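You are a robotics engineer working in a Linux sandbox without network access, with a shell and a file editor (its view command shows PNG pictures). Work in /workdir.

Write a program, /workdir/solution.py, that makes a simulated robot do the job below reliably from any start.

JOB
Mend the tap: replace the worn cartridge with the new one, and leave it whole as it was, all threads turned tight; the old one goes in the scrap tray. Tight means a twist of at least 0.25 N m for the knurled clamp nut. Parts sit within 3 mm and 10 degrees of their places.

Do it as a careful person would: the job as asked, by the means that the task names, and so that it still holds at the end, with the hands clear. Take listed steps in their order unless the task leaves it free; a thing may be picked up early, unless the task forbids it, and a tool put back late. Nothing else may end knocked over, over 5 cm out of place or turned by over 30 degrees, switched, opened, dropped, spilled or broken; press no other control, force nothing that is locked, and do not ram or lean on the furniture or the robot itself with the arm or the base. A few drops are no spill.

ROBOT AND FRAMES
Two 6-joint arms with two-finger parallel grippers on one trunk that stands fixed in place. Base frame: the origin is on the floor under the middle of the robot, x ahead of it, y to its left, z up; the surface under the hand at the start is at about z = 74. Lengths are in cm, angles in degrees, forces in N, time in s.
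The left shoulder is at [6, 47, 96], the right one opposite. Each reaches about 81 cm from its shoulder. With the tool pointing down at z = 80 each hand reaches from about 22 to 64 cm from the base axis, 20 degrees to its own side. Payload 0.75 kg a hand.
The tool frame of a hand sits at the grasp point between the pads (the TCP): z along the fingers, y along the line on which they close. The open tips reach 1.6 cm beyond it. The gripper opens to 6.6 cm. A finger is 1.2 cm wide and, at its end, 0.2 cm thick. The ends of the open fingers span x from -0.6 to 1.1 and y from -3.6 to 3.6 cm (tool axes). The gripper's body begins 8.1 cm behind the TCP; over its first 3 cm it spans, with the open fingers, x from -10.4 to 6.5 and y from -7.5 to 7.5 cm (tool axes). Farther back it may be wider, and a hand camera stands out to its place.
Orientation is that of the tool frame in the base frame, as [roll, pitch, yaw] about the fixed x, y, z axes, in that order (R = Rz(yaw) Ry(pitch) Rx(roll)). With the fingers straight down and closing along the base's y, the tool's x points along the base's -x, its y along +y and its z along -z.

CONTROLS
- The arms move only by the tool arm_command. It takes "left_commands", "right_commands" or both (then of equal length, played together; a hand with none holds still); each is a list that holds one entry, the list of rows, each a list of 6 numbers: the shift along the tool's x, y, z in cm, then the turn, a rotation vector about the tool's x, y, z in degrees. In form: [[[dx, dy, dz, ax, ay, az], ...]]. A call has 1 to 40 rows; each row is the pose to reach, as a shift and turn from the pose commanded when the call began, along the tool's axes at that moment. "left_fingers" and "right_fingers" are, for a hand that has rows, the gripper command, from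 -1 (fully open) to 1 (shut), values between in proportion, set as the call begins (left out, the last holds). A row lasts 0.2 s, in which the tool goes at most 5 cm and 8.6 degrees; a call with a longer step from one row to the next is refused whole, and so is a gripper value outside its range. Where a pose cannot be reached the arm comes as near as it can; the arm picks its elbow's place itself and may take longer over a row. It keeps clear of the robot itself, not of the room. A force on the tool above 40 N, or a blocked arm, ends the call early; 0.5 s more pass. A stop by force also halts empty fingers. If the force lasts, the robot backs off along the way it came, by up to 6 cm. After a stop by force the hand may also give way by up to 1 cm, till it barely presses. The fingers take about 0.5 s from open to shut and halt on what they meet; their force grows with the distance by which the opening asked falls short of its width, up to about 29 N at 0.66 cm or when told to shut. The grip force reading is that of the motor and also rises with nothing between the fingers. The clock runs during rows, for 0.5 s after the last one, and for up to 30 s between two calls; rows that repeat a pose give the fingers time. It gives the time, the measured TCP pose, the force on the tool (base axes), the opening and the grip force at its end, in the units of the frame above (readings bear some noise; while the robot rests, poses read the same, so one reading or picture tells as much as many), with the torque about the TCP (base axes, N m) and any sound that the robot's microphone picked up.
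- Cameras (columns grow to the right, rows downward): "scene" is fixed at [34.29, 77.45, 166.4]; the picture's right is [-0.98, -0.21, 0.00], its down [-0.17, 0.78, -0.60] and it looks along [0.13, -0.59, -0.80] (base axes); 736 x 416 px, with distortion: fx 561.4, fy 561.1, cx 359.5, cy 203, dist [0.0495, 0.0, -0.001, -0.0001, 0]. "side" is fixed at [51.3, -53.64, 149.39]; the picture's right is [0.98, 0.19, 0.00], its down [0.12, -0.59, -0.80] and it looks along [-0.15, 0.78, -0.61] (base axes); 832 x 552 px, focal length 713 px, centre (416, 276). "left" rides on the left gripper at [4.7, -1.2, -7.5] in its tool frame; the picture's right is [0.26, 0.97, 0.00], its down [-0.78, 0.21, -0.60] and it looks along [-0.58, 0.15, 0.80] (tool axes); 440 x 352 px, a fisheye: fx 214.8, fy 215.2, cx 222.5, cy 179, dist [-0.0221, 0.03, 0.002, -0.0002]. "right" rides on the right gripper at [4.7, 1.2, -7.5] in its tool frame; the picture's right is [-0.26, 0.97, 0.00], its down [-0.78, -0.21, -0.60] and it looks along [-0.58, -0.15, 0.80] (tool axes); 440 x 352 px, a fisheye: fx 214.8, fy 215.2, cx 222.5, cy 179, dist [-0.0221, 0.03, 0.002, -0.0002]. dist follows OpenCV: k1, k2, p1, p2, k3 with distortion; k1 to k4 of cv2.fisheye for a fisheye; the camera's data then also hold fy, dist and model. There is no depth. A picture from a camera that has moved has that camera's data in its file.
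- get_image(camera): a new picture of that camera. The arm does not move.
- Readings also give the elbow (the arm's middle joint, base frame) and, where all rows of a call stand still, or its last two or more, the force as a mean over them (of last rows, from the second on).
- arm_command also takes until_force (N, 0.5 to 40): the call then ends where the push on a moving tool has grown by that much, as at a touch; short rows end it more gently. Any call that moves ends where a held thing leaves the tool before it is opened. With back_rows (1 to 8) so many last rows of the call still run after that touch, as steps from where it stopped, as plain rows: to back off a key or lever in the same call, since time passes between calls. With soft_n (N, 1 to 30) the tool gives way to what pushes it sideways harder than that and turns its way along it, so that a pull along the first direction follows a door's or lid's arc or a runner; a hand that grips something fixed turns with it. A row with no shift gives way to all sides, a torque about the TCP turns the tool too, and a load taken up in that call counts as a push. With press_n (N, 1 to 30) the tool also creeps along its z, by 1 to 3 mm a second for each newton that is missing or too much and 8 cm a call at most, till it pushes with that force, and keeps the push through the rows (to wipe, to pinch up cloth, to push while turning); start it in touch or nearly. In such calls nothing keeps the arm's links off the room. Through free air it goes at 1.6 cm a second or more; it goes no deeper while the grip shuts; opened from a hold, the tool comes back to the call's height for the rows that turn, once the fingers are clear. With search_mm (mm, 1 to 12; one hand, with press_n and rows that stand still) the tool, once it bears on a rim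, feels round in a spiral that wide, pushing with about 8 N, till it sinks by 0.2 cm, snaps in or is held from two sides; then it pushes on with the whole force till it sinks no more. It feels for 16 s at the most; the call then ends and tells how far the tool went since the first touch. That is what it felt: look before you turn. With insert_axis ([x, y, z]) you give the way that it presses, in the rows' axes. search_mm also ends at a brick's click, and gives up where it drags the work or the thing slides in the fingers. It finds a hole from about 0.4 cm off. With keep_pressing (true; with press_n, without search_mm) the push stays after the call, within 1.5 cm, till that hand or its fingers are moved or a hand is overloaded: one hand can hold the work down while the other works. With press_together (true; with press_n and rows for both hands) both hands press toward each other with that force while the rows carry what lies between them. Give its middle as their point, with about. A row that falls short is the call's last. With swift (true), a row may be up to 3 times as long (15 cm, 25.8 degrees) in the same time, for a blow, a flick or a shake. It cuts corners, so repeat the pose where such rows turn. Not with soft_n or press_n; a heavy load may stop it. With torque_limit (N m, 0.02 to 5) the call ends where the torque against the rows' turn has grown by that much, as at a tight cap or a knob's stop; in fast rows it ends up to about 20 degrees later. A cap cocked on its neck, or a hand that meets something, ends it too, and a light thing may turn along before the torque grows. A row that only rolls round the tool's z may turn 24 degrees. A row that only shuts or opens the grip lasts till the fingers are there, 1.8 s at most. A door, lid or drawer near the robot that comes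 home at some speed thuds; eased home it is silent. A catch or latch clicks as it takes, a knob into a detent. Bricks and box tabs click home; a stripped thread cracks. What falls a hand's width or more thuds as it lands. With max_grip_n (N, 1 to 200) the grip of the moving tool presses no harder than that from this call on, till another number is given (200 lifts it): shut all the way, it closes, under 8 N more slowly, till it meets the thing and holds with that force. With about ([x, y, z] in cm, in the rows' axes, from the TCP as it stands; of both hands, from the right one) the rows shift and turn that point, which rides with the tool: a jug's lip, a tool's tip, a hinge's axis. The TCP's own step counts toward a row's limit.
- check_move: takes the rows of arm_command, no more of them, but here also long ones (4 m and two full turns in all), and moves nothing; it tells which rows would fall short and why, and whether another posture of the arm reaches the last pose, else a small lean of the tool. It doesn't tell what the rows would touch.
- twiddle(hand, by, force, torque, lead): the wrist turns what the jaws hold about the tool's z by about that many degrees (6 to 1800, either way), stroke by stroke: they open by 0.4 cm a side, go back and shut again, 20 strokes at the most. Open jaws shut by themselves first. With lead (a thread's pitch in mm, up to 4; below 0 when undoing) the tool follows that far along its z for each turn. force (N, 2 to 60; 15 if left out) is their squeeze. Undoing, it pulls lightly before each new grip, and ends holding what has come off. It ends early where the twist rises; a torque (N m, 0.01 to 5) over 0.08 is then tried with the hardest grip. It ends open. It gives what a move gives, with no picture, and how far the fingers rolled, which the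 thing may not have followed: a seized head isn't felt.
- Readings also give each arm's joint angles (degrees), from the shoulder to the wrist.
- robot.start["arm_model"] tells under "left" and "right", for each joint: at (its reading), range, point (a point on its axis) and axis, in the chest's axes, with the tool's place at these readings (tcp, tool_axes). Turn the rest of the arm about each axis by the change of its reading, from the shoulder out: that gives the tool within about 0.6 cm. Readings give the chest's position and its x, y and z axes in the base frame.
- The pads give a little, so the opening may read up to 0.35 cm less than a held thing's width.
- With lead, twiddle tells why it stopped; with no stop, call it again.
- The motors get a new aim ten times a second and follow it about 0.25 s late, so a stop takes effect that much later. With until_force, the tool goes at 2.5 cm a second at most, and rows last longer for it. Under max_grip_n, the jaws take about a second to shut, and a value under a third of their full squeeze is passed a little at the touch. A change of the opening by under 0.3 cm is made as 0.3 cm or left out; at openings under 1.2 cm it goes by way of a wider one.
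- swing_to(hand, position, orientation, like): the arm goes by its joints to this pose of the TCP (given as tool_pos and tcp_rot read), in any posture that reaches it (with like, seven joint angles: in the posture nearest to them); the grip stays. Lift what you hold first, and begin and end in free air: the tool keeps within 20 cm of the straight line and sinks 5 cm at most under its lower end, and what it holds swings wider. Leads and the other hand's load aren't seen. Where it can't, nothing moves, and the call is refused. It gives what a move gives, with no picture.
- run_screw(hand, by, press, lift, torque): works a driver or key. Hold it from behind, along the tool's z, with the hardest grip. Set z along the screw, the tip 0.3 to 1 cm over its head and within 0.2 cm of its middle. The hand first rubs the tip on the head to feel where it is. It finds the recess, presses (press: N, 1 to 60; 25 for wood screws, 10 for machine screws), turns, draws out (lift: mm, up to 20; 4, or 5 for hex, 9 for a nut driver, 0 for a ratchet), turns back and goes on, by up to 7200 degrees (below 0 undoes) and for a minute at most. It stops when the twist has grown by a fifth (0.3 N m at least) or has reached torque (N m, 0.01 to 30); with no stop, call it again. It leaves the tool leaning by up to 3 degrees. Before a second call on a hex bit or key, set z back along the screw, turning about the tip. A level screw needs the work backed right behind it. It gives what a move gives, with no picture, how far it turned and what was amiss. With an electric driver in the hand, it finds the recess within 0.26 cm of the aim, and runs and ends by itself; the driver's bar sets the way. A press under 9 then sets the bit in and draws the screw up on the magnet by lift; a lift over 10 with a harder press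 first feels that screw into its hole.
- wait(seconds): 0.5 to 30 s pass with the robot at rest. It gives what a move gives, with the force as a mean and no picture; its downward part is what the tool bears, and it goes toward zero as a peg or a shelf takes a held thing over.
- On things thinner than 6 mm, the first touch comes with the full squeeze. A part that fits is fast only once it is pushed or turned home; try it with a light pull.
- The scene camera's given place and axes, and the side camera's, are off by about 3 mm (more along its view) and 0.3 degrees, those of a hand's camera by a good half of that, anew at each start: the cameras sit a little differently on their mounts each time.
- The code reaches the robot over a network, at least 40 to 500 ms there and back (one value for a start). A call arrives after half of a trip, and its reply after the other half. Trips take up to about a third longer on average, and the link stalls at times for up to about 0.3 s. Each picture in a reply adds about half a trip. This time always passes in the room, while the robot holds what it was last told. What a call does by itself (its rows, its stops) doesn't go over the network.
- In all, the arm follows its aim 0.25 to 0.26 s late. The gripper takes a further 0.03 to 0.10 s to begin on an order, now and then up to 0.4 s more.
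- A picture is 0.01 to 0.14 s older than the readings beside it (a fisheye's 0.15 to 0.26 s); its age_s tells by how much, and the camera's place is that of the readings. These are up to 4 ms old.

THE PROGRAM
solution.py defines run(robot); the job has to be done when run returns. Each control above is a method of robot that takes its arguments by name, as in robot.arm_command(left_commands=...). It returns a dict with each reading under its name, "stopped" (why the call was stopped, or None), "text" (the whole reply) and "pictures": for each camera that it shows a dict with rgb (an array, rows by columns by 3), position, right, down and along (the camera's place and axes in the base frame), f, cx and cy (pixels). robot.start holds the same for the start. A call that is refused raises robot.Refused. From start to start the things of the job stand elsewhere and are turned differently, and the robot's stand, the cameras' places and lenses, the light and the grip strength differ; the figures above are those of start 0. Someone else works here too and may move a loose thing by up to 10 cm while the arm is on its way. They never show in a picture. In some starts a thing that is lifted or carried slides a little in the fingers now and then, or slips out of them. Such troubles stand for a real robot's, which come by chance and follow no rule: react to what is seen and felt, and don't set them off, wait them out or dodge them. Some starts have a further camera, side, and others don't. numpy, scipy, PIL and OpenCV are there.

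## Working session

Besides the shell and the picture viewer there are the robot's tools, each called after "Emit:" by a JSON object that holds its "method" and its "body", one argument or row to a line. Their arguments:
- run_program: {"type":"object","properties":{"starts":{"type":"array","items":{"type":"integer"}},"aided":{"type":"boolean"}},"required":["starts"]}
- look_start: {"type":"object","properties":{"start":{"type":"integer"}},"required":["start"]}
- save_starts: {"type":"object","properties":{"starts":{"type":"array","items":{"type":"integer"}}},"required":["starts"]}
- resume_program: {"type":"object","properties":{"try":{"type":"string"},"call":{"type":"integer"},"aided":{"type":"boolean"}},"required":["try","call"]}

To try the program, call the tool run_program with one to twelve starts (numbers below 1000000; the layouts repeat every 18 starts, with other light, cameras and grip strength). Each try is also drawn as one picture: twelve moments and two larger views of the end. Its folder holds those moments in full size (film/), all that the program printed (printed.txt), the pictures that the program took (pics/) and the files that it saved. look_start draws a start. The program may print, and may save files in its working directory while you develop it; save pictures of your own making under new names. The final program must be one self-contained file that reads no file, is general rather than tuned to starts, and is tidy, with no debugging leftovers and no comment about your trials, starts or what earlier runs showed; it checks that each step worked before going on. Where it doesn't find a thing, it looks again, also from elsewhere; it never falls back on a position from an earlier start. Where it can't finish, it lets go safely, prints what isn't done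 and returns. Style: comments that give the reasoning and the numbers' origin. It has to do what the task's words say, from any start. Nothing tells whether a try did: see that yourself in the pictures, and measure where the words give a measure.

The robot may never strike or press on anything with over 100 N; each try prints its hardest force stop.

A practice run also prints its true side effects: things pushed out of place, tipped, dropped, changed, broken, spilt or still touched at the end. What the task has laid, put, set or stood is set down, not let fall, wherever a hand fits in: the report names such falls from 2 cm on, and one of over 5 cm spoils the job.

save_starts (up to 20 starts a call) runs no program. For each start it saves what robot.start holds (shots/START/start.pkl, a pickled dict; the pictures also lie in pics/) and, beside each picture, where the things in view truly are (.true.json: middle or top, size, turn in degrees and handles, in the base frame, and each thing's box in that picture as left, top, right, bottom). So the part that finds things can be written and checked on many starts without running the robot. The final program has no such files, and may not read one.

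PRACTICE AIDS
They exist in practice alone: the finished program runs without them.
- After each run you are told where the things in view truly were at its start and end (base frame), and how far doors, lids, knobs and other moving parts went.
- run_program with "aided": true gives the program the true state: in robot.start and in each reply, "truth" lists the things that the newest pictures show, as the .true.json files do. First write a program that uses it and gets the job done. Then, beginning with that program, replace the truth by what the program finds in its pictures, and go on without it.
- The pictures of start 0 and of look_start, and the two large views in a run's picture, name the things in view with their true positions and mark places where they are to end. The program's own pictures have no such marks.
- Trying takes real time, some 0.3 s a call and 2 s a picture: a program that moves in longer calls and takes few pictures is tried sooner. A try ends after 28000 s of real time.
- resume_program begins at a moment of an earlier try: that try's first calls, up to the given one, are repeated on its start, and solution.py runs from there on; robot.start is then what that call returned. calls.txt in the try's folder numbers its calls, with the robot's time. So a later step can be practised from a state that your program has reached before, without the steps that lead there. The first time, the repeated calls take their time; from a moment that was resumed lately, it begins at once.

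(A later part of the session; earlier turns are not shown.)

```bash
cd /workdir; cat src/d_hand.py src/e_find.py src/h_job.py
```

```text
# ---------------------------------------------------------------------------------------------
# A hand
# ---------------------------------------------------------------------------------------------

class Hand:
    """One arm with its gripper and camera.  p and R are the tool's true pose."""

    OPEN = 6.6
    TRAVEL_Z = 96.0     # a cartridge hanging from here passes 4 cm over the tap's collar
    # The outline of the +y fingertip, open, as the hand's camera sees it (tool axes).
    FINGERTIP = np.array([[1.04, 4.32, 0.38], [0.91, 3.3, 1.65], [-0.09, 3.27, 1.58], [-0.85, 3.5, -0.51]])

    def __init__(self, robot, side, bench):
        self.robot, self.side, self.bench = robot, side, bench
        self.shoulder = np.array([6.0, 47.0 if side == "left" else -47.0, 96.0])
        self._take(robot.start)
        self.aim_p, self.aim_R = self.read_p, self.read_R       # the commanded pose
        self.shift, self.twist = np.zeros(3), np.eye(3)         # the true pose less the one read
        self.matched_at = None
        view = View(robot.start["pictures"][side])
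        self.mount_R = self.read_R.T @ view.R
        self.mount = self._find_mount(view.placed(self.read_R.T @ (view.p - self.read_p), self.mount_R))

    def _take(self, reply):
        def reading(name):
            return np.array(reply[f"{self.side}_{name}"], float)
        self.read_p = reading("tool_pos")
        self.read_R = Rotation.from_euler("xyz", reading("tcp_rot"), degrees=True).as_matrix()
        self.force, self.moment = reading("contact_force"), reading("moment")
        self.width = float(reading("width"))
        self.joints = reading("joint angles")
        # The last joint's angle, counted like a yaw.
        self.wrist = self.joints[-1] * (1 if self.side == "left" else -1)
        self.stopped = reply.get("stopped")

    def _find_mount(self, view):
        """The camera's true place on the gripper, from the dark fingertips in its picture."""
        points, tangents = [], []
        for side in (-1, 1):
            corners = self.FINGERTIP * [1, side, 1]
            for a, b in zip(corners, corners[1:]):
                points += [a + t * (b - a) for t in np.linspace(0.15, 0.85, 8)]
                tangents += [side * (a - b)] * 8
        points, tangents = np.array(points), np.array(tangents)
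        grey, given = view.rgb.astype(float).mean(2), view.p
        for reach in (10, 5, 3):
            edges, normals, _ = find_edges(view, grey, points, tangents, reach, signed=True)

            def misfit(p):
                off = ((view.placed(p, view.R).project(points) - edges) * normals).sum(1)
                return np.r_[off, p - given]
            view = view.placed(least_squares(misfit, view.p, loss="cauchy", f_scale=0.5).x, view.R)
        return view.p

    @property
    def p(self):
        return self.read_p + self.shift

    @property
    def R(self):
        return self.twist @ self.read_R

    def azimuth(self, place):
        """The direction in which the arm reaches out for a place: the middle of the wrist's yaw."""
        return bearing(place - self.shoulder)

    def reaches(self, place, R):
        """The wrist lies 20 cm behind the tool point, and gets 60.6 cm from the shoulder."""
        return all(np.linalg.norm(at_height(place, z) - 20 * R[:, 2] - self.shoulder) < 59.3
                   for z in (place[2], self.TRAVEL_Z))

    # -- seeing -------------------------------------------------------------------------------

    def look(self, learn=False):
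        """Take a picture, and measure the hand's true pose by it; `learn` adds it to the map."""
        picture = self.robot.get_image(camera=self.side)["pictures"][self.side]
        view = View(picture).placed(self.p + self.R @ self.mount, self.R @ self.mount_R)
        # The readings' error changes by about 0.3 cm and 1 degree over 10 cm.
        way = 100 if self.matched_at is None else np.linalg.norm(self.read_p - self.matched_at)
        cm, degrees = min(1.5, 0.1 + 0.03 * way), min(3, 0.6 + 0.07 * way)
        found, self.score = self.bench.match(view, cm, degrees)
        if self.score < 0.6 and degrees < 2:
            found, self.score = self.bench.match(view, 0.6, 2)
        if self.score < 0.6:
            return view
        R = found.R @ self.mount_R.T
        self.twist, self.shift = R @ self.read_R.T, found.p - R @ self.mount - self.read_p
        self.matched_at = self.read_p
        if learn and self.score > 0.8:
            self.bench.add(found)
        return found

    # -- moving -------------------------------------------------------------------------------

    def _command(self, rows, **options):
        """Play rows, and keep track of the commanded pose."""
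        rows = [[float(v) for v in row] for row in rows]
        self._take(self.robot.arm_command(**{f"{self.side}_commands": [rows]}, **options))
        self.aim_p = self.aim_p + self.aim_R @ rows[-1][:3]
        self.aim_R = self.aim_R @ turn(rows[-1][3:])
        # A stop, or a pose out of reach, makes where the arm got to the commanded pose.
        if self.stopped or np.linalg.norm(self.aim_p - self.read_p) > 4:
            self.aim_p, self.aim_R = self.read_p, self.read_R

    def anchor(self):
        """In free air, make the commanded pose known again: pressing moves it unseen."""
        p, R = self.read_p, self.read_R
        self._take(self.robot.swing_to(
            hand=self.side, position=p.tolist(), like=self.joints.tolist(),
            orientation=Rotation.from_matrix(R).as_euler("xyz", degrees=True).tolist()))
        self.aim_p, self.aim_R = p, R

    def nudge(self, shift, rotation=(0, 0, 0), pace=2.5, **options):
        """Shift and turn the commanded pose (base axes), at most `pace` cm a row."""
        row = np.r_[self.aim_R.T @ shift, self.aim_R.T @ rotation]
        count = int(min(39, 1 + 1.58 * max(np.linalg.norm(shift) / pace, np.linalg.norm(rotation) / 8)))
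        eased = (1 - np.cos(np.pi * np.arange(1, count + 1) / count)) / 2
        self._command([row * part for part in np.r_[eased, 1]], **options)

    def roll(self, angle, rise=0.0, pace=20, **options):
        """Turn the last joint alone; counter-clockwise from above counts positive."""
        count = int(min(39, np.ceil(abs(angle) / pace)))
        row = np.array([0, 0, -rise, 0, 0, -angle])
        self._command([row * min(1, (i + 1) / count) for i in range(count + 1)], **options)

    def relax(self):
        """Command the pose that the hand is in, so that it neither pushes nor springs off."""
        self.nudge(self.read_p - self.aim_p, turn_of(self.read_R @ self.aim_R.T))

    def shut(self, force=200):
        self._command([np.zeros(6)] * 2, max_grip_n=force, **{f"{self.side}_fingers": 1})

    def open(self, width=OPEN):
        """Open the fingers; a jolt halts them, so the order may have to be repeated."""
        for _ in range(4):
            self._command([np.zeros(6)] * 2, **{f"{self.side}_fingers": 1 - 2 * width / self.OPEN})
            if self.width > width - 0.3 and not self.stopped:
                return
        raise Trouble(f"the {self.side} gripper does not open")

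    def move(self, p, R, pace=2.5):
        """Go straight to a pose through free air, to within the joints' friction (1 to 2 cm)."""
        # A big change of yaw has to go the way round that the wrist's stops allow.
        wrist = wrap(bearing(R[:, 1]) - 90 - self.azimuth(p))
        if abs(wrist - self.wrist) > 100:
            self.roll(np.clip(wrist, -160, 160) - self.wrist)
        self.nudge(p - self.shift - self.aim_p, turn_of(self.twist.T @ R @ self.aim_R.T), pace)
        if self.stopped or np.linalg.norm(p - self.p) > 4:
            raise Trouble(f"the {self.side} arm did not get through")

    def correct(self, p, R, **options):
        """Add the pose's error to the command.  Repeated, this works through the friction."""
        self.nudge(p - self.p, turn_of(self.twist.T @ R @ self.read_R.T), **options)

    def settle(self, p, R, within=0.05):
        for _ in range(8):
            if (apart(p, self.p) < within and abs(p[2] - self.p[2]) < 0.15 + within
                    and np.linalg.norm(turn_of(R @ self.R.T)) < 0.5 + 3 * within):
                return
            self.correct(p, R)

    def lift(self, z):
        """Rise to about this height, unless the hand is there already."""
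        if self.p[2] < z - 1.5:
            self.nudge(at_height(self.aim_p, z - self.shift[2]) - self.aim_p)

    def travel(self, p, R):
        """Go over everything to a pose."""
        if apart(p, self.p) > 2 or np.linalg.norm(turn_of(R @ self.R.T)) > 20:
            self.lift(self.TRAVEL_Z)
            self.move(at_height(p, max(p[2], self.TRAVEL_Z)), R)
        self.move(p, R)

    def slide(self, p, R, step=0.3, push=4):
        """Go up or down to p in short steps, each of which corrects the sideways error.

        Gives False if something holds the hand up, with `push` newtons, before it gets there.
        The force reading is mostly friction, so only its growth since the last free step counts.
        """
        way, free = np.sign(p[2] - self.p[2]), None
        for _ in range(80):
            z, left = self.p[2], way * (p[2] - self.p[2])
            if left < 0.04:
                return True
            asked = min(step, left + 0.02)
            self.correct(at_height(p, z + way * asked), R)
            against = -way * self.force[2]
            if way * (self.p[2] - z) > 0.6 * asked:
                free = against if free is None else min(against, free + 0.5)
            if self.stopped or against > push + (8 if free is None else free):
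                return False
        return False

    def park(self):
        """Out of the other arm's way and of the fixed camera's view."""
        self.travel(np.array([28.0, 1.05 * self.shoulder[1], 104.0]), tool_rot(0))


# ---------------------------------------------------------------------------------------------
# Finding things by their colours (as tints, so against the bench; grey is -0.2, -0.33)
# ---------------------------------------------------------------------------------------------

def is_block(red, yellow, light):
    return (red > 0.09) & (red < 0.38) & (yellow > -0.08) & (light < -0.25) & (light > -1.2)


def is_tray(red, yellow, light):
    return (red > 0.3) & (yellow < -0.05) & (light > -1.6)


def is_blue(red, yellow, light):
    return (red < -0.36) & (yellow < -0.6)


def colour_map(view, colour, grid):
    """The share of that colour at the points of a level grid."""
    mask = colour(*np.moveaxis(view.tint(), 2, 0)) & view.shows(view.pixels(), 0)
    return view.sample(mask.astype(np.float32), grid)


def find_block(view):
    """The middle of the brown block that bears the tap (3 cm high, 10 by 14), or None."""
    grid = level_grid([47, 15], BENCH_Z + 3, 30, 0.25)
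    brown = colour_map(view, is_block, grid)
    i, j = np.unravel_index(blur(brown, 16).argmax(), brown.shape)
    brown = cv2.morphologyEx(brown * (np.linalg.norm(grid - grid[i, j], axis=2) < 13), cv2.MORPH_OPEN, disc(3))
    if brown.sum() / 16 < 50:       # cm2; the tap itself hides a third of the block
        return None
    return at_height(cv2.minAreaRect(grid[brown > 0.5][:, :2].astype(np.float32))[0], BENCH_Z)


def find_dots(view, near, reach):
    """The pixels of the red and the blue dot on a lever whose top is near this place, or None.

    The dots are 0.6 cm across and 1.2 cm apart.  Differences of the colour channels show them
    alike whether the chrome round them mirrors something dark or light.
    """
    r, g, b = np.moveaxis(view.rgb.astype(np.float32), 2, 0)
    strengths, cell = (r - 2 * g + b, b - r), 0.075
    grid = level_grid(near, near[2], reach + 1.5, cell)
    red, blue = [blur(s, 0.15 / cell) - blur(s, 0.5 / cell)
                 for s in (view.sample(strength, grid) for strength in strengths)]
    best = 0, None
    for angle in range(0, 360, 10):
        step = heading(angle)[:2] * DOT_GAP / cell
        both = np.minimum(red, cv2.warpAffine(blue, np.c_[np.eye(2), -step[::-1]], blue.shape[::-1]))
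        at = np.unravel_index(both.argmax(), both.shape)
        if both[at] > best[0]:
            best = both[at], grid[at] + np.outer([0, DOT_GAP], heading(angle))
    if best[0] < 6:                 # grey levels; the dots give 15 to 50, the rest under 4
        return None
    pixels, found = view.pixels(), []
    for strength, place in zip(strengths, best[1]):
        uv = view.project(place)
        for _ in range(3):
            size = np.linalg.norm(pixels - uv, axis=2) * np.linalg.norm(place - view.p) / view.focal[0]
            floor = np.median(strength[(size > 0.45) & (size < 0.7)])
            weight = strength[size < 0.55] - floor
            weight = np.clip(weight / weight.max(), 0.3, 0.7) - 0.3
            uv = weight @ pixels[size < 0.55] / weight.sum()
        found.append(uv)
    return np.array(found)


def meet(origins, directions):
    """The point nearest to some rays, and how far the worst of them passes by it."""
    across = np.eye(3) - directions[:, :, None] * directions[:, None, :]
    point = np.linalg.solve(across.sum(0), np.einsum("nij,nj->i", across, origins))
    return point, np.linalg.norm(np.einsum("nij,nj->ni", across, point - origins), axis=1).max()


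DOT_GAP = 1.2
LEVER_TOP = BENCH_Z + 17.5


# ---------------------------------------------------------------------------------------------
# The job
# ---------------------------------------------------------------------------------------------

class Job:
    def __init__(self, robot):
        self.robot, self.bench = robot, Bench()
        self.left, self.right = Hand(robot, "left", self.bench), Hand(robot, "right", self.bench)
        self.scene = View(robot.start["pictures"]["scene"])
        self.tap = self.spout = None

    def overview(self):
        """A new picture of the fixed camera, in the map's frame."""
        picture = self.robot.get_image(camera="scene")["pictures"]["scene"]
        return View(picture).placed(self.scene.p, self.scene.R)

    def survey(self):
        """Map the bench, and measure the tap's axis and the direction of its lever."""
        hand = self.left
        self.right.park()
        hand.park()
        views = [self.overview(), self.scene]
        block = next((b for b in map(find_block, views) if b is not None), None)
        if block is None:
            raise Trouble("the tap was not found")
        self.bench.hidden = np.array([[*block[:2], z, 4.0] for z in (79, 83, 87, 91)])
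        for view in views:
            self.bench.add(view)
        top, sights = at_height(block, LEVER_TOP), []
        for yaw, z in ((0, 97), (0, 95), (90, 95), (-90, 95), (-170, 95)):
            hand.travel(at_height(top, z), tool_rot(yaw))
            view = hand.look(learn=True)
            dots = find_dots(view, top, 4 if z > 95 else 1)
            if dots is not None and hand.score > 0.6:
                top = view.hit(dots, LEVER_TOP).mean(0)
                sights.append((view.p, *view.rays(dots)))
        if len(sights) < 3:
            raise Trouble("the tap's lever was not found")
        origins, to_red, to_blue = np.moveaxis(sights, 1, 0)
        (red, miss), (blue, _) = meet(origins, to_red), meet(origins, to_blue)
        top = (red + blue) / 2
        print('dots', red, blue, miss, 'block', block)
        # The fixed camera's distance is known to 1 % only; the tap's height sets the scale.
        self.tap, self.spout = at_height(top, BENCH_Z), bearing(blue - red) - 90
        factor = (LEVER_TOP - BENCH_Z) / (top[2] - BENCH_Z)
        self.bench.hidden = np.array([[*top[:2], z, 3.5] for z in (79, 83, 87, 91)])
        self.bench.rescale(factor, self.tap)
        self.scene = self.bench.views[0]
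        hand.matched_at = None
```

```bash
cd /workdir; cat dev/hook.py dev/mk.sh dev/lib.py dev/sl.py; cat dev/e9.py; cat dev/e13.py
```

```text
# ======================= dev only =======================
import pickle, time
np.set_printoptions(precision=2, suppress=True, linewidth=200)
LOG = []; WALL = []; CALLS = []; T0 = time.time()
TRUTH = {}
class Spy:
    def __init__(s, robot): s.r = robot; s.start = robot.start; s.Refused = robot.Refused; s.n = 0; s.last = robot.start
    def __getattr__(s, name):
        f = getattr(s.r, name)
        def call(**kw):
            t0 = time.time(); d = f(**kw); s.n += 1; WALL.append((name, time.time() - t0)); s.last = d if 'time_s' in d else s.last
            if 'pictures' in d and d['pictures']:
                s.pic = d
                for t in d.get('truth', []): TRUTH[t['name']] = t
            if d.get('stopped'): print('   STOP', s.n, d['stopped'][:150])
            for l in d['text'].split('\n'):
                if 'sound' in l or 'microphone' in l: print('   SOUND', s.n, l[:200])
            return d
        return call
_look = Hand.look
def look(self, *a, tag='', **k):
    v = _look(self, *a, **k); d = self.robot.pic
    LOG.append(dict(tag=tag, n=self.robot.n, side=self.side, pic=d['pictures'][self.side], truth=d.get('truth'), cp=v.p, cR=v.R, p=self.p, R=self.R, width=self.width, score=self.score, mount=self.mount, mount_R=self.mount_R))
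    if VERBOSE: print('look', len(LOG) - 1, tag, 'n', self.robot.n, '%.2f' % self.score, self.shift, turn_of(self.twist))
    return v
Hand.look = look
VERBOSE = True
def show(h, tag=''):
    print(tag, 'n', h.robot.n, 'p', h.p, 'lead', h.aim_p - h.read_p, 'F', h.force, 'M', h.moment, 'w', h.width, 'j6 %.0f' % h.wrist, (h.stopped or '')[:60])
def brief(*names):
    for t in TRUTH.values():
        if any(n in t['name'] for n in names): print('     T', t['name'], t.get('centre'), t['yaw'], t.get('tilt'), t.get('foot_top_z'))
def save():
    pickle.dump(LOG, open('log.pkl', 'wb')); pickle.dump((CALLS, WALL), open('calls.pkl', 'wb'))
    print('wall %.0f' % (time.time() - T0), {n: (sum(w[0] == n for w in WALL), round(sum(w[1] for w in WALL if w[0] == n))) for n in set(w[0] for w in WALL)})
_command = Hand._command
def command(self, rows, **k):
    _command(self, rows, **k); d = self.robot.last
    CALLS.append(dict(n=self.robot.n, side=self.side, aim_p=self.aim_p, aim_R=self.aim_R, p=self.read_p, R=self.read_R, F=self.force, M=self.moment, q=d[self.side + '_joint angles'], mean=d.get(self.side + '_mean force'), k=k, stopped=self.stopped, rows=len(rows), text=d['text']))
Hand._command = command

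STEPS = False
_correct = Hand.correct
def correct(self, p, R, **k):
    _correct(self, p, R, **k)
    if STEPS: print('      err', self.p - p, 'z %.2f' % self.p[2], 'lead', self.aim_p - self.read_p, 'F', self.force, 'rot', turn_of(self.R @ R.T))
Hand.correct = correct
def checkpoint(J, name):
    r = J.robot; hands = (J.left, J.right)
    J.robot = None
    for h in hands: h.robot = None
    b = J.bench; keep = b.points, b.total, b.weight; b.points = b.total = b.weight = None
    for v in b.views: v._tint = None
    def enc(o):
        if type(o).__name__ in CLASSES: return ('@', type(o).__name__, id(o), enc(o.__dict__))
        if isinstance(o, dict): return {k: enc(v) for k, v in o.items()}
        if isinstance(o, list): return [enc(v) for v in o]
        return o
    pickle.dump((enc(J), r.n, TRUTH), open(f'cp_{name}.pkl', 'wb')); print('CHECKPOINT', name, r.n)
    b.points, b.total, b.weight = keep; J.robot = r
    for h in hands: h.robot = r
CLASSES = ('Job', 'Hand', 'Bench', 'View', 'Part')
def restore(robot, run, name):
    import glob
    e, n, t = pickle.load(open(glob.glob(f'/workdir/runs/{run}*/cp_{name}.pkl')[0], 'rb')); TRUTH.update(t); seen = {}
    def dec(o):
        if isinstance(o, tuple) and len(o) == 4 and isinstance(o[0], str) and o[0] == '@':
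            if o[2] not in seen:
                x = seen[o[2]] = object.__new__(globals()[o[1]]); x.__dict__.update(dec(o[3]))
            return seen[o[2]]
        if isinstance(o, dict): return {k: dec(v) for k, v in o.items()}
        if isinstance(o, list): return [dec(v) for v in o]
        return o
    J = dec(e); robot.n = n; J.robot = J.left.robot = J.right.robot = robot
    J.bench.points = Bench().points; J.bench.rebuild()
    return J

def vslide(h,p,R,tag,**k):
    ok=h.slide(p,R,**k); show(h,tag+(' ok' if ok else ' HELD')); return ok
def extra(h): print('    ',[l[:200] for l in h.robot.last['text'].split('\n') if not l.startswith(('left','right','chest','time','stops so'))])
#!/bin/bash
# mk.sh extra.py ... : solution.py = src/*.py + extras
cd /workdir/dev; cat ../src/*.py "$@" > ../solution.py; python3 -m py_compile ../solution.py && wc -l ../solution.py
import glob,pickle,json,time,sys
exec(''.join(open(f).read() for f in sorted(glob.glob('/workdir/src/*.py'))))
np.set_printoptions(precision=2, suppress=True, linewidth=160)
from mont import mont
def start(s): return pickle.load(open(f'/workdir/shots/{s}/start.pkl','rb'))
def truth(s):
    o={}
    for f in glob.glob(f'/workdir/shots/{s}/pics/*.true.json'):
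        for t in json.load(open(f))['things']: o[t['name']]=t
    return o
import sys,pickle,cv2,numpy as np
from mont import mont
import glob
run=sorted(glob.glob('/workdir/runs/'+sys.argv[1]+'*'))[-1]
L=pickle.load(open(run+'/log.pkl','rb')); cols=int(sys.argv[2]); sc=float(sys.argv[3])
def parse(a):
    o=[]
    for x in a.split(','):
        o+=list(range(int(x.split('-')[0]),min(len(L),int(x.split('-')[1])+1))) if '-' in x else [int(x)]
    return o
idx=parse(sys.argv[4]) if len(sys.argv)>4 and sys.argv[4]!='all' else range(len(L))
crop=[int(i) for i in sys.argv[5].split(',')] if len(sys.argv)>5 else [0,0,2000,2000]
mont([np.ascontiguousarray(L[i]['pic']['rgb'][crop[1]:crop[3],crop[0]:crop[2],::-1]) for i in idx],cols,'/workdir/v/a.png',sc,[f'{i} {L[i]["tag"]}' for i in idx])
def vslide(h,p,R,tag,**k):
    ok=h.slide(p,R,**k); show(h,tag+(' ok' if ok else ' HELD')); return ok
def run(robot):
  global STEPS
  robot=Spy(robot)
  try:
    J=Job(robot); J.survey(); h=J.left; tap=J.tap; R=tool_rot(0); print('tap',tap,J.spout); brief('lever')
    X=np.array([0.2,0,0])
    spots=J.spots={'lever':[44,tap[1]+17,0],'shroud':[34,tap[1]+17,0],'nut':[32,tap[1]+28,0],'ring':[42,tap[1]+28,0],'worn':[34,tap[1]+2,0]}
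    def off(name,zg,foot,force=200):
        h.travel(at_height(tap+X,95),R); h.look(tag=name+' over'); h.move(at_height(tap+X,zg+2.5),R); h.look(tag=name+' near')
        vslide(h,at_height(tap+X,zg),R,'down',step=.5); h.relax(); h.shut(force); show(h,'grip'); h.look(tag=name+' grip'); brief(name)
        up(name,zg,foot)
    def up(name,zg,foot):
        global STEPS
        STEPS=name in('worn','nut')
        vslide(h,at_height(tap+X,zg+(90.9 if name!='worn' else 87)-foot),R,'up',step=.4,push=25); h.look(tag=name+' up'); brief(name)
        s=np.array(spots[name],float); zs=74+zg-foot
        h.travel(at_height(s,zs+6),R); h.look(tag=name+' hover'); h.move(at_height(s,zs+1.5),R)
        vslide(h,at_height(s,zs-1),R,'set %.2f'%zs,push=3,step=.2); STEPS=False
        h.relax(); h.open(); show(h,'open'); h.look(tag=name+' free'); brief(name); h.lift(zs+6); h.look(tag=name+' left'); brief(name)
    off('lever',91.1,88.9)
    off('shroud',88.0,85.1)
    h.travel(at_height(tap,95),R); h.look(tag='nut over'); h.move(at_height(tap,91),R); h.look(tag='nut near')
    h.roll(-160-h.wrist); h.look(tag='nut rolled'); R0=tool_rot(h.azimuth(tap)-160)
    vslide(h,at_height(tap,87.9),R0,'down',step=.5); h.relax()
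    for i in range(5):
        h.shut(); h.roll(320,rise=.13); show(h,'rolled'); h.open(); h.roll(-320 if i<4 else -h.wrist-h.azimuth(tap))
    h.settle(at_height(tap+X,88.45),R); h.relax(); h.shut(); h.look(tag='nut grip'); brief('nut'); up('nut',88.45,86.05)
    off('ring',88.45,86.6,15)
    off('worn',88.7,83.3)
    for dx,yaw,z in((0,0,92),(4.5,0,92),(0,-120,92),(0,0,89.5)):
        h.travel(at_height(tap+[dx,0,0],z),tool_rot(yaw)); h.look(tag='seat')
    n=np.array(TRUTH['new cartridge']['centre'])+[-.5,-.2,0]; print(n)
    h.travel(at_height(n,88),tool_rot(h.azimuth(n))); h.look(tag='new')
    checkpoint(J,'apart')
  finally: save()
def run(robot):
  global STEPS,VERBOSE
  VERBOSE=False
  robot=Spy(robot)
  try:
    J=restore(robot,'011','apart'); h=J.left; tap=J.tap; R=tool_rot(0); X=np.array([0.2,0,0]); OFF=tap-[49,20,0]
    n=np.array([42.28,5.0,0]); Rn=tool_rot(-164)
    h.travel(at_height(n,88),Rn); h.look()
    g=n-0.2*Rn[:,0]
    h.move(at_height(g,81.5),Rn); h.correct(at_height(g,80.5),Rn); h.correct(at_height(g,79.5),Rn); h.relax(); h.shut()
    h.travel(at_height(tap+X,96),R); h.look(tag='over'); brief('new')
    def press(tag,rows=None,**k):
        t0=robot.last['time_s']; h._command([np.zeros(6)]*2 if rows is None else rows,**k); show(h,tag+' %.1fs'%(robot.last['time_s']-t0))
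        if not h.stopped: extra(h)
        h.aim_p,h.aim_R=h.read_p,h.read_R
    def away():
        h.open(); show(h,'open'); h.nudge(UP*(96-h.p[2])); show(h,'up'); t0=robot.last['time_s']; h.anchor(); show(h,'anchor %.1fs'%(robot.last['time_s']-t0)); extra(h)
    t=tap+X; Q=tool_rot(3)
    h.move(at_height(t,94),Q); h.correct(at_height(t,93),Q); h.correct(at_height(t,92.2),Q); show(h,'92')
    press('search',press_n=15,search_mm=4); h.look(tag='searched'); brief('new')
    if TRUTH['new cartridge']['foot_top_z'][0]>83.45:
        press('more',[np.zeros(6)]*15,press_n=28); h.look(tag='more'); brief('new')
    away(); h.look(tag='done'); brief('new'); assert TRUTH['new cartridge']['foot_top_z'][0]<83.45
    def back(name,spot,zs,ztouch,force=200):
        s=np.array([*spot,0])+X
        h.travel(at_height(s,zs+6),R); h.look(tag=name+' hover'); h.move(at_height(s,zs+2),R); vslide(h,at_height(s,zs),R,'down',step=.7); h.relax(); h.shut(force); show(h,'grip')
        h.travel(at_height(tap+X,96),R); h.look(tag=name+' over'); brief(name)
        T=[t for k,t in TRUTH.items() if name in k][0]; c=np.array(T['centre'])+OFF-(3.6*heading(T['yaw']+90) if name=='lever' else 0); t=tap+h.p-c; print('inhand',c-h.p)
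        h.move(at_height(t,ztouch+2.2),R); h.correct(at_height(t,ztouch+1.2),R); h.correct(at_height(t,ztouch+.4),R); show(h,'above'); h.look(tag=name+' above'); brief(name)
        vslide(h,at_height(t,{'ring':88.3,'nut':88.2,'shroud':87.8,'lever':90.8}[name]),R,'in',step=.5); h.look(tag=name+' in'); brief(name,'new')
        if h.p[2]>{'ring':88.3,'nut':88.2,'shroud':87.8,'lever':90.8}[name]+.45:
            press('search',press_n=6,search_mm=3); h.look(tag=name+' on'); brief(name,'new')
    back('ring',(41.72,47.95),75.9,90.6,15); away(); h.look(tag='ring done'); brief('ring'); assert TRUTH['pressure ring']['centre'][2]<87.25
    back('nut',(31.85,47.7),76.4,90.0)
    h.open(); h.look(tag='nut free'); brief('nut'); assert TRUTH['knurled clamp nut']['centre'][2]<87.6
    h.settle(at_height(tap,88.3),R,.1); h.roll(160-h.wrist)
    for i in range(7):
        h.shut(); w=h.wrist; h.roll(-320,rise=-.13,torque_limit=0.25,pace=15); show(h,'stroke %.0f'%(h.wrist-w)); h.look(tag='stroke'); brief('nut')
        if h.stopped:
            for j in range(5): h.roll(-1); show(h,'  more')
            h.look(tag='tight'); brief('nut'); break
        h.open(); h.roll(160-h.wrist)
    away(); checkpoint(J,'nut')
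    back('shroud',(33.85,36.95),76.9,91.2); away(); h.look(tag='shroud done'); brief('shroud')
    back('lever',(44.0,36.8),76.15,92.8); press('lever home',[np.zeros(6)]*10,press_n=15); away(); h.look(tag='lever done'); brief('lever','shroud','nut','ring','new')
  finally: save()
```

```bash
cd /workdir; ls runs; for r in 015 016 017; do echo == $r; cut -c1-220 runs/$r*/printed.txt | head -60; done
```

```text
002_start0
003_start0
004_start0
005_start1
005_start15
005_start4
006_start0
007_start0
008_start0
009_start4
010_start4
011_start14
012_start14
013_start14
014_start14
015_start14
016_start14
017_start14
== 015
     T new cartridge [48.8, 19.8, 93.3] -91.0 1 [89.6, 97.0]
92 n 343 p [49.53 19.9  92.2 ] lead [-0.   -0.01 -0.23] F [ 1.9 -1.1  0.9] M [0.06 0.1  0.03] w 2.06 j6 43 
   STOP 344 stopped in row 2 (left hand): it sank and bears again, or is held from two sides; the commanded pose is now the measured one
search 6.7s n 344 p [49.47 19.79 89.71] lead [0. 0. 0.] F [-3.9  2.1 -1. ] M [-0.03 -0.24 -0.02] w 2.06 j6 44 stopped in row 2 (left hand): it sank and bears again, or is
     T new cartridge [48.9, 20.0, 88.1] -82.0 0 [84.4, 91.7]
wall 48 {'get_image': (3, 3), 'arm_command': (17, 43)}
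Traceback (most recent call last):
  File "solution.py", line 796, in run
    press('more',press_n=28); h.look(tag='more'); brief('new')
    ~~~~~^^^^^^^^^^^^^^^^^^^
  File "solution.py", line 789, in press
    t0=robot.last['time_s']; h._command([np.zeros(6)]*2 if rows is None else rows,**k); show(h,tag+' %.1fs'%(robot.last['time_s']-t0))
       ~~~~~~~~~~^^^^^^^^^^
KeyError: 'time_s'
== 016
     T new cartridge [48.9, 19.9, 93.4] -91.0 1 [89.7, 97.1]
92 n 343 p [49.53 19.84 92.36] lead [ 0.06  0.03 -0.13] F [ 2.4 -1.5  0.8] M [0.09 0.09 0.03] w 2.06 j6 44 
   STOP 344 stopped in row 2 (left hand): it sank and bears again, or is held from two sides; the commanded pose is now the measured one
search 7.7s n 344 p [49.47 19.77 89.51] lead [0. 0. 0.] F [-3.8  1.9 -0.8] M [-0.04 -0.27 -0.03] w 2.06 j6 44 stopped in row 2 (left hand): it sank and bears again, or is
     T new cartridge [48.9, 20.0, 88.0] -82.0 1 [84.3, 91.7]
more 1.5s n 346 p [49.51 19.8  89.48] lead [-0.03  0.    0.03] F [-6.3  2.5 16. ] M [0.26 0.33 0.01] w 2.06 j6 44 
     []
     T new cartridge [48.9, 20.0, 88.0] -82.0 1 [84.3, 91.6]
wiggle 2.5s n 348 p [49.65 19.82 89.38] lead [-0.19 -0.01  0.15] F [-5.2  3.4 17.2] M [0.14 0.31 0.15] w 2.06 j6 33 
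     []
     T new cartridge [49.0, 20.0, 87.9] -83.0 2 [84.2, 91.6]
     T new cartridge [49.0, 20.0, 87.9] -83.0 2 [84.2, 91.6]
regrip n 360 p [49.56 19.83 88.13] lead [-0.12 -0.02  0.58] F [-1.5  1.5  8. ] M [-0.13 -0.09  0.02] w 3.36 j6 43 
pulled n 361 p [49.23 19.85 92.76] lead [ 0.3  -0.23  2.95] F [ 1.6  0.3 -3.3] M [-0.04 -0.13 -0.04] w 3.36 j6 42 
     T new cartridge [48.5, 20.0, 92.5] -84.0 4 [88.7, 96.3]
92 n 366 p [49.62 19.71 92.51] lead [0.19 0.08 2.32] F [ 3.7 -2.7 -1.3] M [0.1  0.08 0.  ] w 3.36 j6 30 
search 19.2s n 367 p [49.46 19.74 90.22] lead [0. 0. 0.] F [-9.3  3.1  8.7] M [ 0.09 -0.13  0.01] w 3.36 j6 30 
     ['the left tool went since the first touch: [-0.4, 0.15, -0.1]']
     T new cartridge [48.8, 20.0, 90.0] -96.0 8 [86.0, 93.9]
more 1.5s n 369 p [49.66 19.71 90.28] lead [-0.18  0.07 -0.01] F [-7.6  3.7 23.6] M [0.22 0.31 0.  ] w 3.36 j6 30 
     []
     T new cartridge [49.0, 19.9, 90.0] -96.0 7 [86.1, 93.9]
wiggle 2.6s n 371 p [49.78 19.67 90.33] lead [-0.34  0.12 -0.04] F [-4.8  0.4 17.1] M [0.24 0.01 0.15] w 3.36 j6 19 
     []
     T new cartridge [49.1, 19.9, 90.1] -107.0 7 [86.2, 93.9]
     T new cartridge [46.6, 20.5, 88.7] -110.0 60 [84.6, 92.7]
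   STOP 375 stopped in row 4 (left hand): the held thing left the tool; the commanded pose is now the measured one
regrip n 379 p [49.55 19.75 88.68] lead [-0.14  0.03  0.08] F [ 1.1 -0.6 -0.1] M [-0.02 -0.15 -0.01] w 3.36 j6 30 
pulled n 380 p [49.4  19.83 94.4 ] lead [ 0.09 -0.16  1.36] F [ 0.8  0.8 -4.5] M [-0.04 -0.15  0.02] w 3.36 j6 30 
     T new cartridge [46.7, 20.4, 94.3] -127.0 58 [90.2, 98.4]
92 n 385 p [49.57 19.78 92.36] lead [-0.04 -0.1   0.2 ] F [ 4.3 -3.1  0.3] M [0.03 0.12 0.01] w 3.36 j6 34 
search 19.9s n 386 p [49.21 19.91 88.87] lead [ 0.32 -0.23  3.69] F [15.2 -4.   8.2] M [0.04 0.04 0.01] w 3.36 j6 36 
     ['the left tool went since the first touch: [-0.44, 0.09, 0.08]']
     T new cartridge [46.5, 20.2, 88.6] -118.0 62 [84.6, 92.6]
     T new cartridge [46.9, 20.2, 88.6] -128.0 55 [84.4, 92.8]
down ok n 398 p [41.79 47.97 75.92] lead [2.07 1.54 1.02] F [-3.1 -0.3  1.3] M [0.   0.07 0.05] w 6.61 j6 -0 
grip n 400 p [41.19 48.03 75.72] lead [ 0.6  -0.06  0.2 ] F [ 5.5  7.8 12.4] M [ 0.39  0.03 -0.18] w 3.68 j6 -0 
     T pressure ring [47.4, 19.4, 94.1] -93.0 1 [93.5, 94.6]
above n 407 p [49.53 19.69 91.02] lead [2.04 1.12 0.87] F [-1.2  0.4  1.2] M [0.03 0.08 0.04] w 3.68 j6 34 
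     T pressure ring [49.4, 19.9, 89.9] -93.0 1 [89.4, 90.5]
search 20.0s n 409 p [49.55 19.45 88.05] lead [0. 0. 0.] F [ 8.8 -3.8  6.8] M [-0.02  0.06  0.07] w 3.68 j6 32 
     ['the left tool went since the first touch: [-0.27, -0.17, -0.08]']
     T new cartridge [37.8, 36.3, 75.7] 125.0 90 [73.7, 77.8]
     T pressure ring [49.4, 19.6, 87.0] -94.0 0 [86.5, 87.5]
     T pressure ring [49.4, 19.6, 87.0] -94.0 0 [86.5, 87.5]
down ok n 422 p [32.07 47.67 76.25] lead [ 1.05  0.39 -0.08] F [-1.9  0.1  1.8] M [ 0.    0.07 -0.05] w 6.58 j6 0 
grip n 424 p [31.18 47.36 76.13] lead [0.89 0.31 0.12] F [3.1 0.3 0.1] M [ 0.02  0.01 -0.01] w 4.84 j6 1 
     T knurled clamp nut [48.8, 20.2, 94.9] 64.0 1 [93.5, 96.2]
above n 431 p [49.75 19.79 89.59] lead [ 0.63  0.24 -0.06] F [ 1.4 -0.2  3.3] M [ 0.04  0.16 -0.01] w 4.84 j6 34 
     T knurled clamp nut [49.9, 19.9, 88.8] 65.0 2 [87.5, 90.2]
   STOP 433 stopped in row 2 (left hand): it sank and bears again, or is held from two sides; the commanded pose is now the measured one
search 16.2s n 433 p [49.22 19.16 88.57] lead [0. 0. 0.] F [-2.8  1.6 -1.8] M [-0.02 -0.16 -0.02] w 4.84 j6 36 stopped in row 2 (left hand): it sank and bears again, or is
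     T new cartridge [37.8, 36.3, 75.7] 125.0 90 [73.7, 77.8]
     T knurled clamp nut [49.5, 19.3, 87.9] 66.0 1 [86.5, 89.2]
     T knurled clamp nut [49.8, 18.7, 87.2] 63.0 30 [84.4, 90.1]
   STOP 448 stopped in row 2 (left hand): the torque grew by the amount asked; the commanded pose is now the measured one
stroke -5 n 448 p [49.42 20.   88.47] lead [0. 0. 0.] F [-4.3  3.5  1.4] M [-0.05 -0.02 -0.31] w 4.93 j6 155 stopped in row 2 (left hand): the torque grew by the amount 
     T knurled clamp nut [49.2, 19.8, 87.2] 95.0 15 [85.1, 89.3]
  more n 450 p [49.37 19.95 88.47] lead [0. 0. 0.] F [ 0.8 -0.4  4.4] M [ 0.06  0.24 -0.07] w 4.9 j6 156 
  more n 451 p [49.37 19.95 88.47] lead [0. 0. 0.] F [0.8 0.1 5.1] M [0.08 0.24 0.05] w 4.9 j6 156 
== 017
     T new cartridge [48.8, 19.9, 93.5] -91.0 2 [89.7, 97.2]
92 n 343 p [49.48 19.81 92.37] lead [0.05 0.03 0.07] F [ 5.1 -3.2  0.7] M [ 0.08  0.09 -0.01] w 2.09 j6 37 
   STOP 344 stopped in row 2 (left hand): it sank and bears again, or is held from two sides; the commanded pose is now the measured one
search 17.7s n 344 p [49.56 19.83 89.38] lead [0. 0. 0.] F [-3.7  2.4 -1.2] M [-0.01 -0.23 -0.03] w 2.06 j6 37 stopped in row 2 (left hand): it sank and bears again, or is
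     T new cartridge [48.9, 20.0, 87.9] -87.0 1 [84.2, 91.6]
more 4.3s n 346 p [49.75 19.81 89.08] lead [-0.16  0.02  0.33] F [-13.8   9.3  26.1] M [0.43 0.46 0.02] w 2.09 j6 37 
     []
     T new cartridge [48.9, 20.0, 87.8] -88.0 2 [84.1, 91.5]
open n 348 p [49.61 19.82 89.15] lead [ 0.08  0.   -0.03] F [ 0.4 -1.2  0.4] M [0.02 0.1  0.04] w 6.61 j6 37 
up n 349 p [49.62 19.77 92.12] lead [0.07 0.05 3.85] F [-0.7  0.  -1.8] M [-0.04 -0.16  0.  ] w 6.61 j6 37 
anchor 0.9s n 350 p [49.57 19.77 91.82] lead [0.05 0.   0.3 ] F [ 0.7 -0.2  2.3] M [ 0.02  0.05 -0.01] w 6.61 j6 37 
     []
     T new cartridge [48.9, 20.0, 87.8] -88.0 2 [84.1, 91.5]
wall 82 {'arm_command': (20, 73), 'swing_to': (1, 1), 'get_image': (5, 5)}
Traceback (most recent call last):
  File "solution.py", line 808, in run
    away(); h.look(tag='done'); brief('new'); assert TRUTH['new cartridge']['foot_top_z'][0]<83.45
                                                     ^^^^^^^^^^^^^^^^^^^^^^^^^^^^^^^^^^^^^^^^^^^^^
AssertionError
```

```bash
cd /workdir; grep -n -i -A45 "worn grip" runs/011*/printed.txt | cut -c1-200 | head -80; cat shots/14/pics/000_scene.true.json | head -c 3500
```

```text
107:look 36 worn grip n 264 0.93 [ 0.29 -0.34  0.03] [-1.48 -0.25 -1.8 ]
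108-     T worn cartridge [48.8, 20.0, 87.0] -90.0 1 [83.3, 90.7]
109-      err [-0.    0.01 -0.39] z 88.60 lead [-0.02 -0.04  0.4 ] F [-2.  -0.1 -5.4] rot [0.11 0.27 0.19]
110-      err [-0.01  0.02 -0.38] z 88.62 lead [-0.   -0.05  0.78] F [ 0.7 -0.1 -8.1] rot [0.21 0.27 0.09]
111-      err [-0.01  0.02 -0.4 ] z 88.62 lead [ 0.01 -0.07  1.18] F [ 4.7 -3.2 -9.7] rot [0.21 0.27 0.09]
112-      err [-0.01  0.02 -0.4 ] z 88.62 lead [ 0.02 -0.09  1.58] F [ 9.8 -6.9 -9.2] rot [0.21 0.27 0.09]
113-      err [-0.02  0.02 -0.39] z 88.63 lead [ 0.05 -0.11  1.97] F [  7.4  -5.2 -13.6] rot [0.21 0.27 0.09]
114-      err [-0.    0.02 -0.36] z 88.67 lead [ 0.05 -0.12  2.33] F [  7.3  -5.2 -14.6] rot [ 0.21  0.27 -0.01]
115-      err [-0.03 -0.   -0.34] z 88.73 lead [ 0.08 -0.12  2.67] F [ 13.4  -9.2 -12.6] rot [ 0.21  0.36 -0.22]
116-      err [-0.04 -0.   -0.37] z 88.76 lead [ 0.12 -0.12  3.04] F [ 11.3  -8.  -16.6] rot [ 0.21  0.36 -0.22]
117-      err [-0.04 -0.01 -0.37] z 88.79 lead [ 0.17 -0.1   3.41] F [ 15.1  -9.4 -17.9] rot [ 0.21  0.36 -0.22]
118-      err [-0.04 -0.01 -0.38] z 88.81 lead [ 0.21 -0.09  3.79] F [ 16.  -10.9 -15.9] rot [ 0.11  0.37 -0.12]
119-      err [-0.04 -0.01 -0.37] z 88.84 lead [0. 0. 0.] F [ 15.8 -10.5 -19.9] rot [ 0.11  0.37 -0.02]
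120-      err [-0.07 -0.02 -0.13] z 89.11 lead [0.07 0.02 0.13] F [ 19.1 -13.2 -18.6] rot [ 0.31  0.47 -0.02]
121-      err [-0.07 -0.02 -0.4 ] z 89.11 lead [0.15 0.05 0.53] F [ 21.8 -14.5 -18.2] rot [ 0.31  0.37 -0.02]
122-      err [-0.05 -0.01 -0.4 ] z 89.11 lead [0.2  0.06 0.93] F [ 26.8 -16.8  -6.4] rot [0.31 0.27 0.09]
123-      err [-0.07 -0.02 -0.37] z 89.14 lead [0.27 0.08 1.3 ] F [ 21.6 -14.6 -19.6] rot [0.31 0.27 0.09]
124-      err [-0.07  0.01 -0.34] z 89.20 lead [0.35 0.07 1.64] F [ 24.1 -16.3 -18.7] rot [ 0.21  0.27 -0.01]
125-      err [-0.08 -0.   -0.25] z 89.35 lead [0.43 0.08 1.89] F [ 20.2 -14.7 -20.7] rot [ 0.21  0.47 -0.12]
126-   STOP 282 stopped in row 2 (left hand): the arm was blocked; the commanded pose is now the measured one
127-      err [-0.06  0.02 -0.3 ] z 89.45 lead [0. 0. 0.] F [-2.9  2.2 -4.3] rot [ 0.21  0.37 -0.12]
128-up HELD n 282 p [49.45 19.82 89.45] lead [0. 0. 0.] F [-2.9  2.2 -4.3] M [0.11 0.   0.  ] w 2.06 j6 34 stopped in row 2 (left hand): the arm was blocked; the comma
129-look 37 worn up n 283 0.93 [ 0.31 -0.33  0.01] [-1.49 -0.22 -1.8 ]
130-     T worn cartridge [48.7, 20.0, 87.8] -90.0 3 [84.1, 91.6]
131-look 38 worn hover n 287 0.93 [ 0.3  -0.5   0.07] [-1.35 -0.08 -1.41]
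132-      err [ 0.   -0.05 -0.09] z 81.07 lead [-0.29  0.22 -0.37] F [ 0.1 -0.7  1.5] rot [-0.15  0.03 -0.51]
133-      err [0.08 0.07 0.09] z 80.96 lead [-0.37  0.15 -0.46] F [ 0.1 -0.7  1.5] rot [-0.25 -0.26  0.2 ]
134-      err [-0.01  0.17 -0.08] z 80.68 lead [-0.37 -0.01 -0.38] F [0.2 0.2 0.6] rot [0.05 0.04 0.19]
135-      err [-0.18  0.09 -0.02] z 80.46 lead [-0.19 -0.1  -0.36] F [-0.9  0.   0.8] rot [0.34 0.34 0.18]
136-      err [-0.15  0.04 -0.1 ] z 80.16 lead [-0.04 -0.14 -0.26] F [-1.5  2.6  1.5] rot [ 0.25  0.24 -0.01]
137-      err [-0.03 -0.06 -0.04] z 79.92 lead [-0.02 -0.07 -0.22] F [-1.9  2.5  1.1] rot [-0.05  0.04 -0.11]
138-      err [ 0.07 -0.11  0.06] z 79.78 lead [-0.09  0.04 -0.28] F [-1.4  1.8  0.3] rot [-0.15 -0.16 -0.1 ]
139-      err [ 0.15 -0.17  0.11] z 79.69 lead [-0.24  0.22 -0.39] F [1.3 0.1 1.8] rot [-0.35 -0.36 -0.1 ]
140-      err [ 0.08 -0.12  0.06] z 79.55 lead [-0.33  0.34 -0.45] F [-0.2 -0.8  1.4] rot [-0.25 -0.16 -0.1 ]
141-      err [ 0.07 -0.06  0.14] z 79.49 lead [-0.4   0.41 -0.59] F [-0.1 -0.6  6.6] rot [-0.15 -0.06  0.09]
142-set 79.40 HELD n 298 p [34.07 21.74 79.49] lead [-0.4   0.41 -0.59] F [-0.1 -0.6  6.6] M [0.03 0.1  0.04] w 2.06 j6 45 
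143-open n 300 p [34.09 21.72 79.5 ] lead [-0.02  0.02 -0.01] F [-0.7  0.7  0.6] M [0.01 0.   0.  ] w 6.58 j6 45 
144-look 39 worn free n 301 0.84 [ 0.31 -0.82  0.02] [-1.35 -0.55 -1.27]
145-     T worn cartridge [33.8, 22.0, 77.6] -91.0 0 [74.0, 81.3]
146-look 40 worn left n 303 0.91 [ 0.3  -0.64  0.08] [-1.29 -0.07 -1.4 ]
147-     T worn cartridge [33.8, 22.0, 77.6] -91.0 0 [74.0, 81.3]
148-look 41 seat n 307 0.92 [ 0.3  -0.34  0.06] [-1.47 -0.33 -1.89]
149-look 42 seat n 311 0.90 [ 0.25 -0.25  0.08] [-1.52 -0.34 -2.03]
150-look 43 seat n 316 0.90 [ 0.24 -0.68  0.05] [-1.57 -0.2  -1.83]
151-look 44 seat n 321 0.91 [ 0.27 -0.34  0.02] [-1.41 -0.36 -1.83]
152-[41.5  5.  77.6]
{"time_s": 0.0, "things": [{"name": "new cartridge", "centre": [42.0, 5.2, 77.6], "size": [3.5, 3.8, 7.3], "yaw": 106.0, "tilt": 0, "foot_top_z": [74.0, 81.3], "box": [399, 269, 420, 309]}, {"name": "chrome shroud", "centre": [49.0, 20.0, 87.0], "size": [5.5, 5.5, 3.8], "yaw": -90.0, "tilt": 0, "foot_top_z": [85.1, 88.8], "box": [319, 269, 355, 306]}, {"name": "tap lever", "centre": [52.6, 20.0, 90.2], "size": [4.2, 11.3, 2.6], "yaw": -90.0, "tilt": 0, "foot_top_z": [88.9, 91.5], "box": [281, 245, 351, 283]}, {"name": "mixer scrap", "top": [56.3, 1.4, 74.4], "size": [11.4, 9.4], "yaw": -34.0}, {"name": "scrap tray", "centre": [56.3, 1.4, 75.2], "size": [12.0, 10.0, 2.5], "yaw": -34.0, "tilt": 0, "foot_top_z": [74.0, 76.5], "box": [310, 240, 382, 290]}]}
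```

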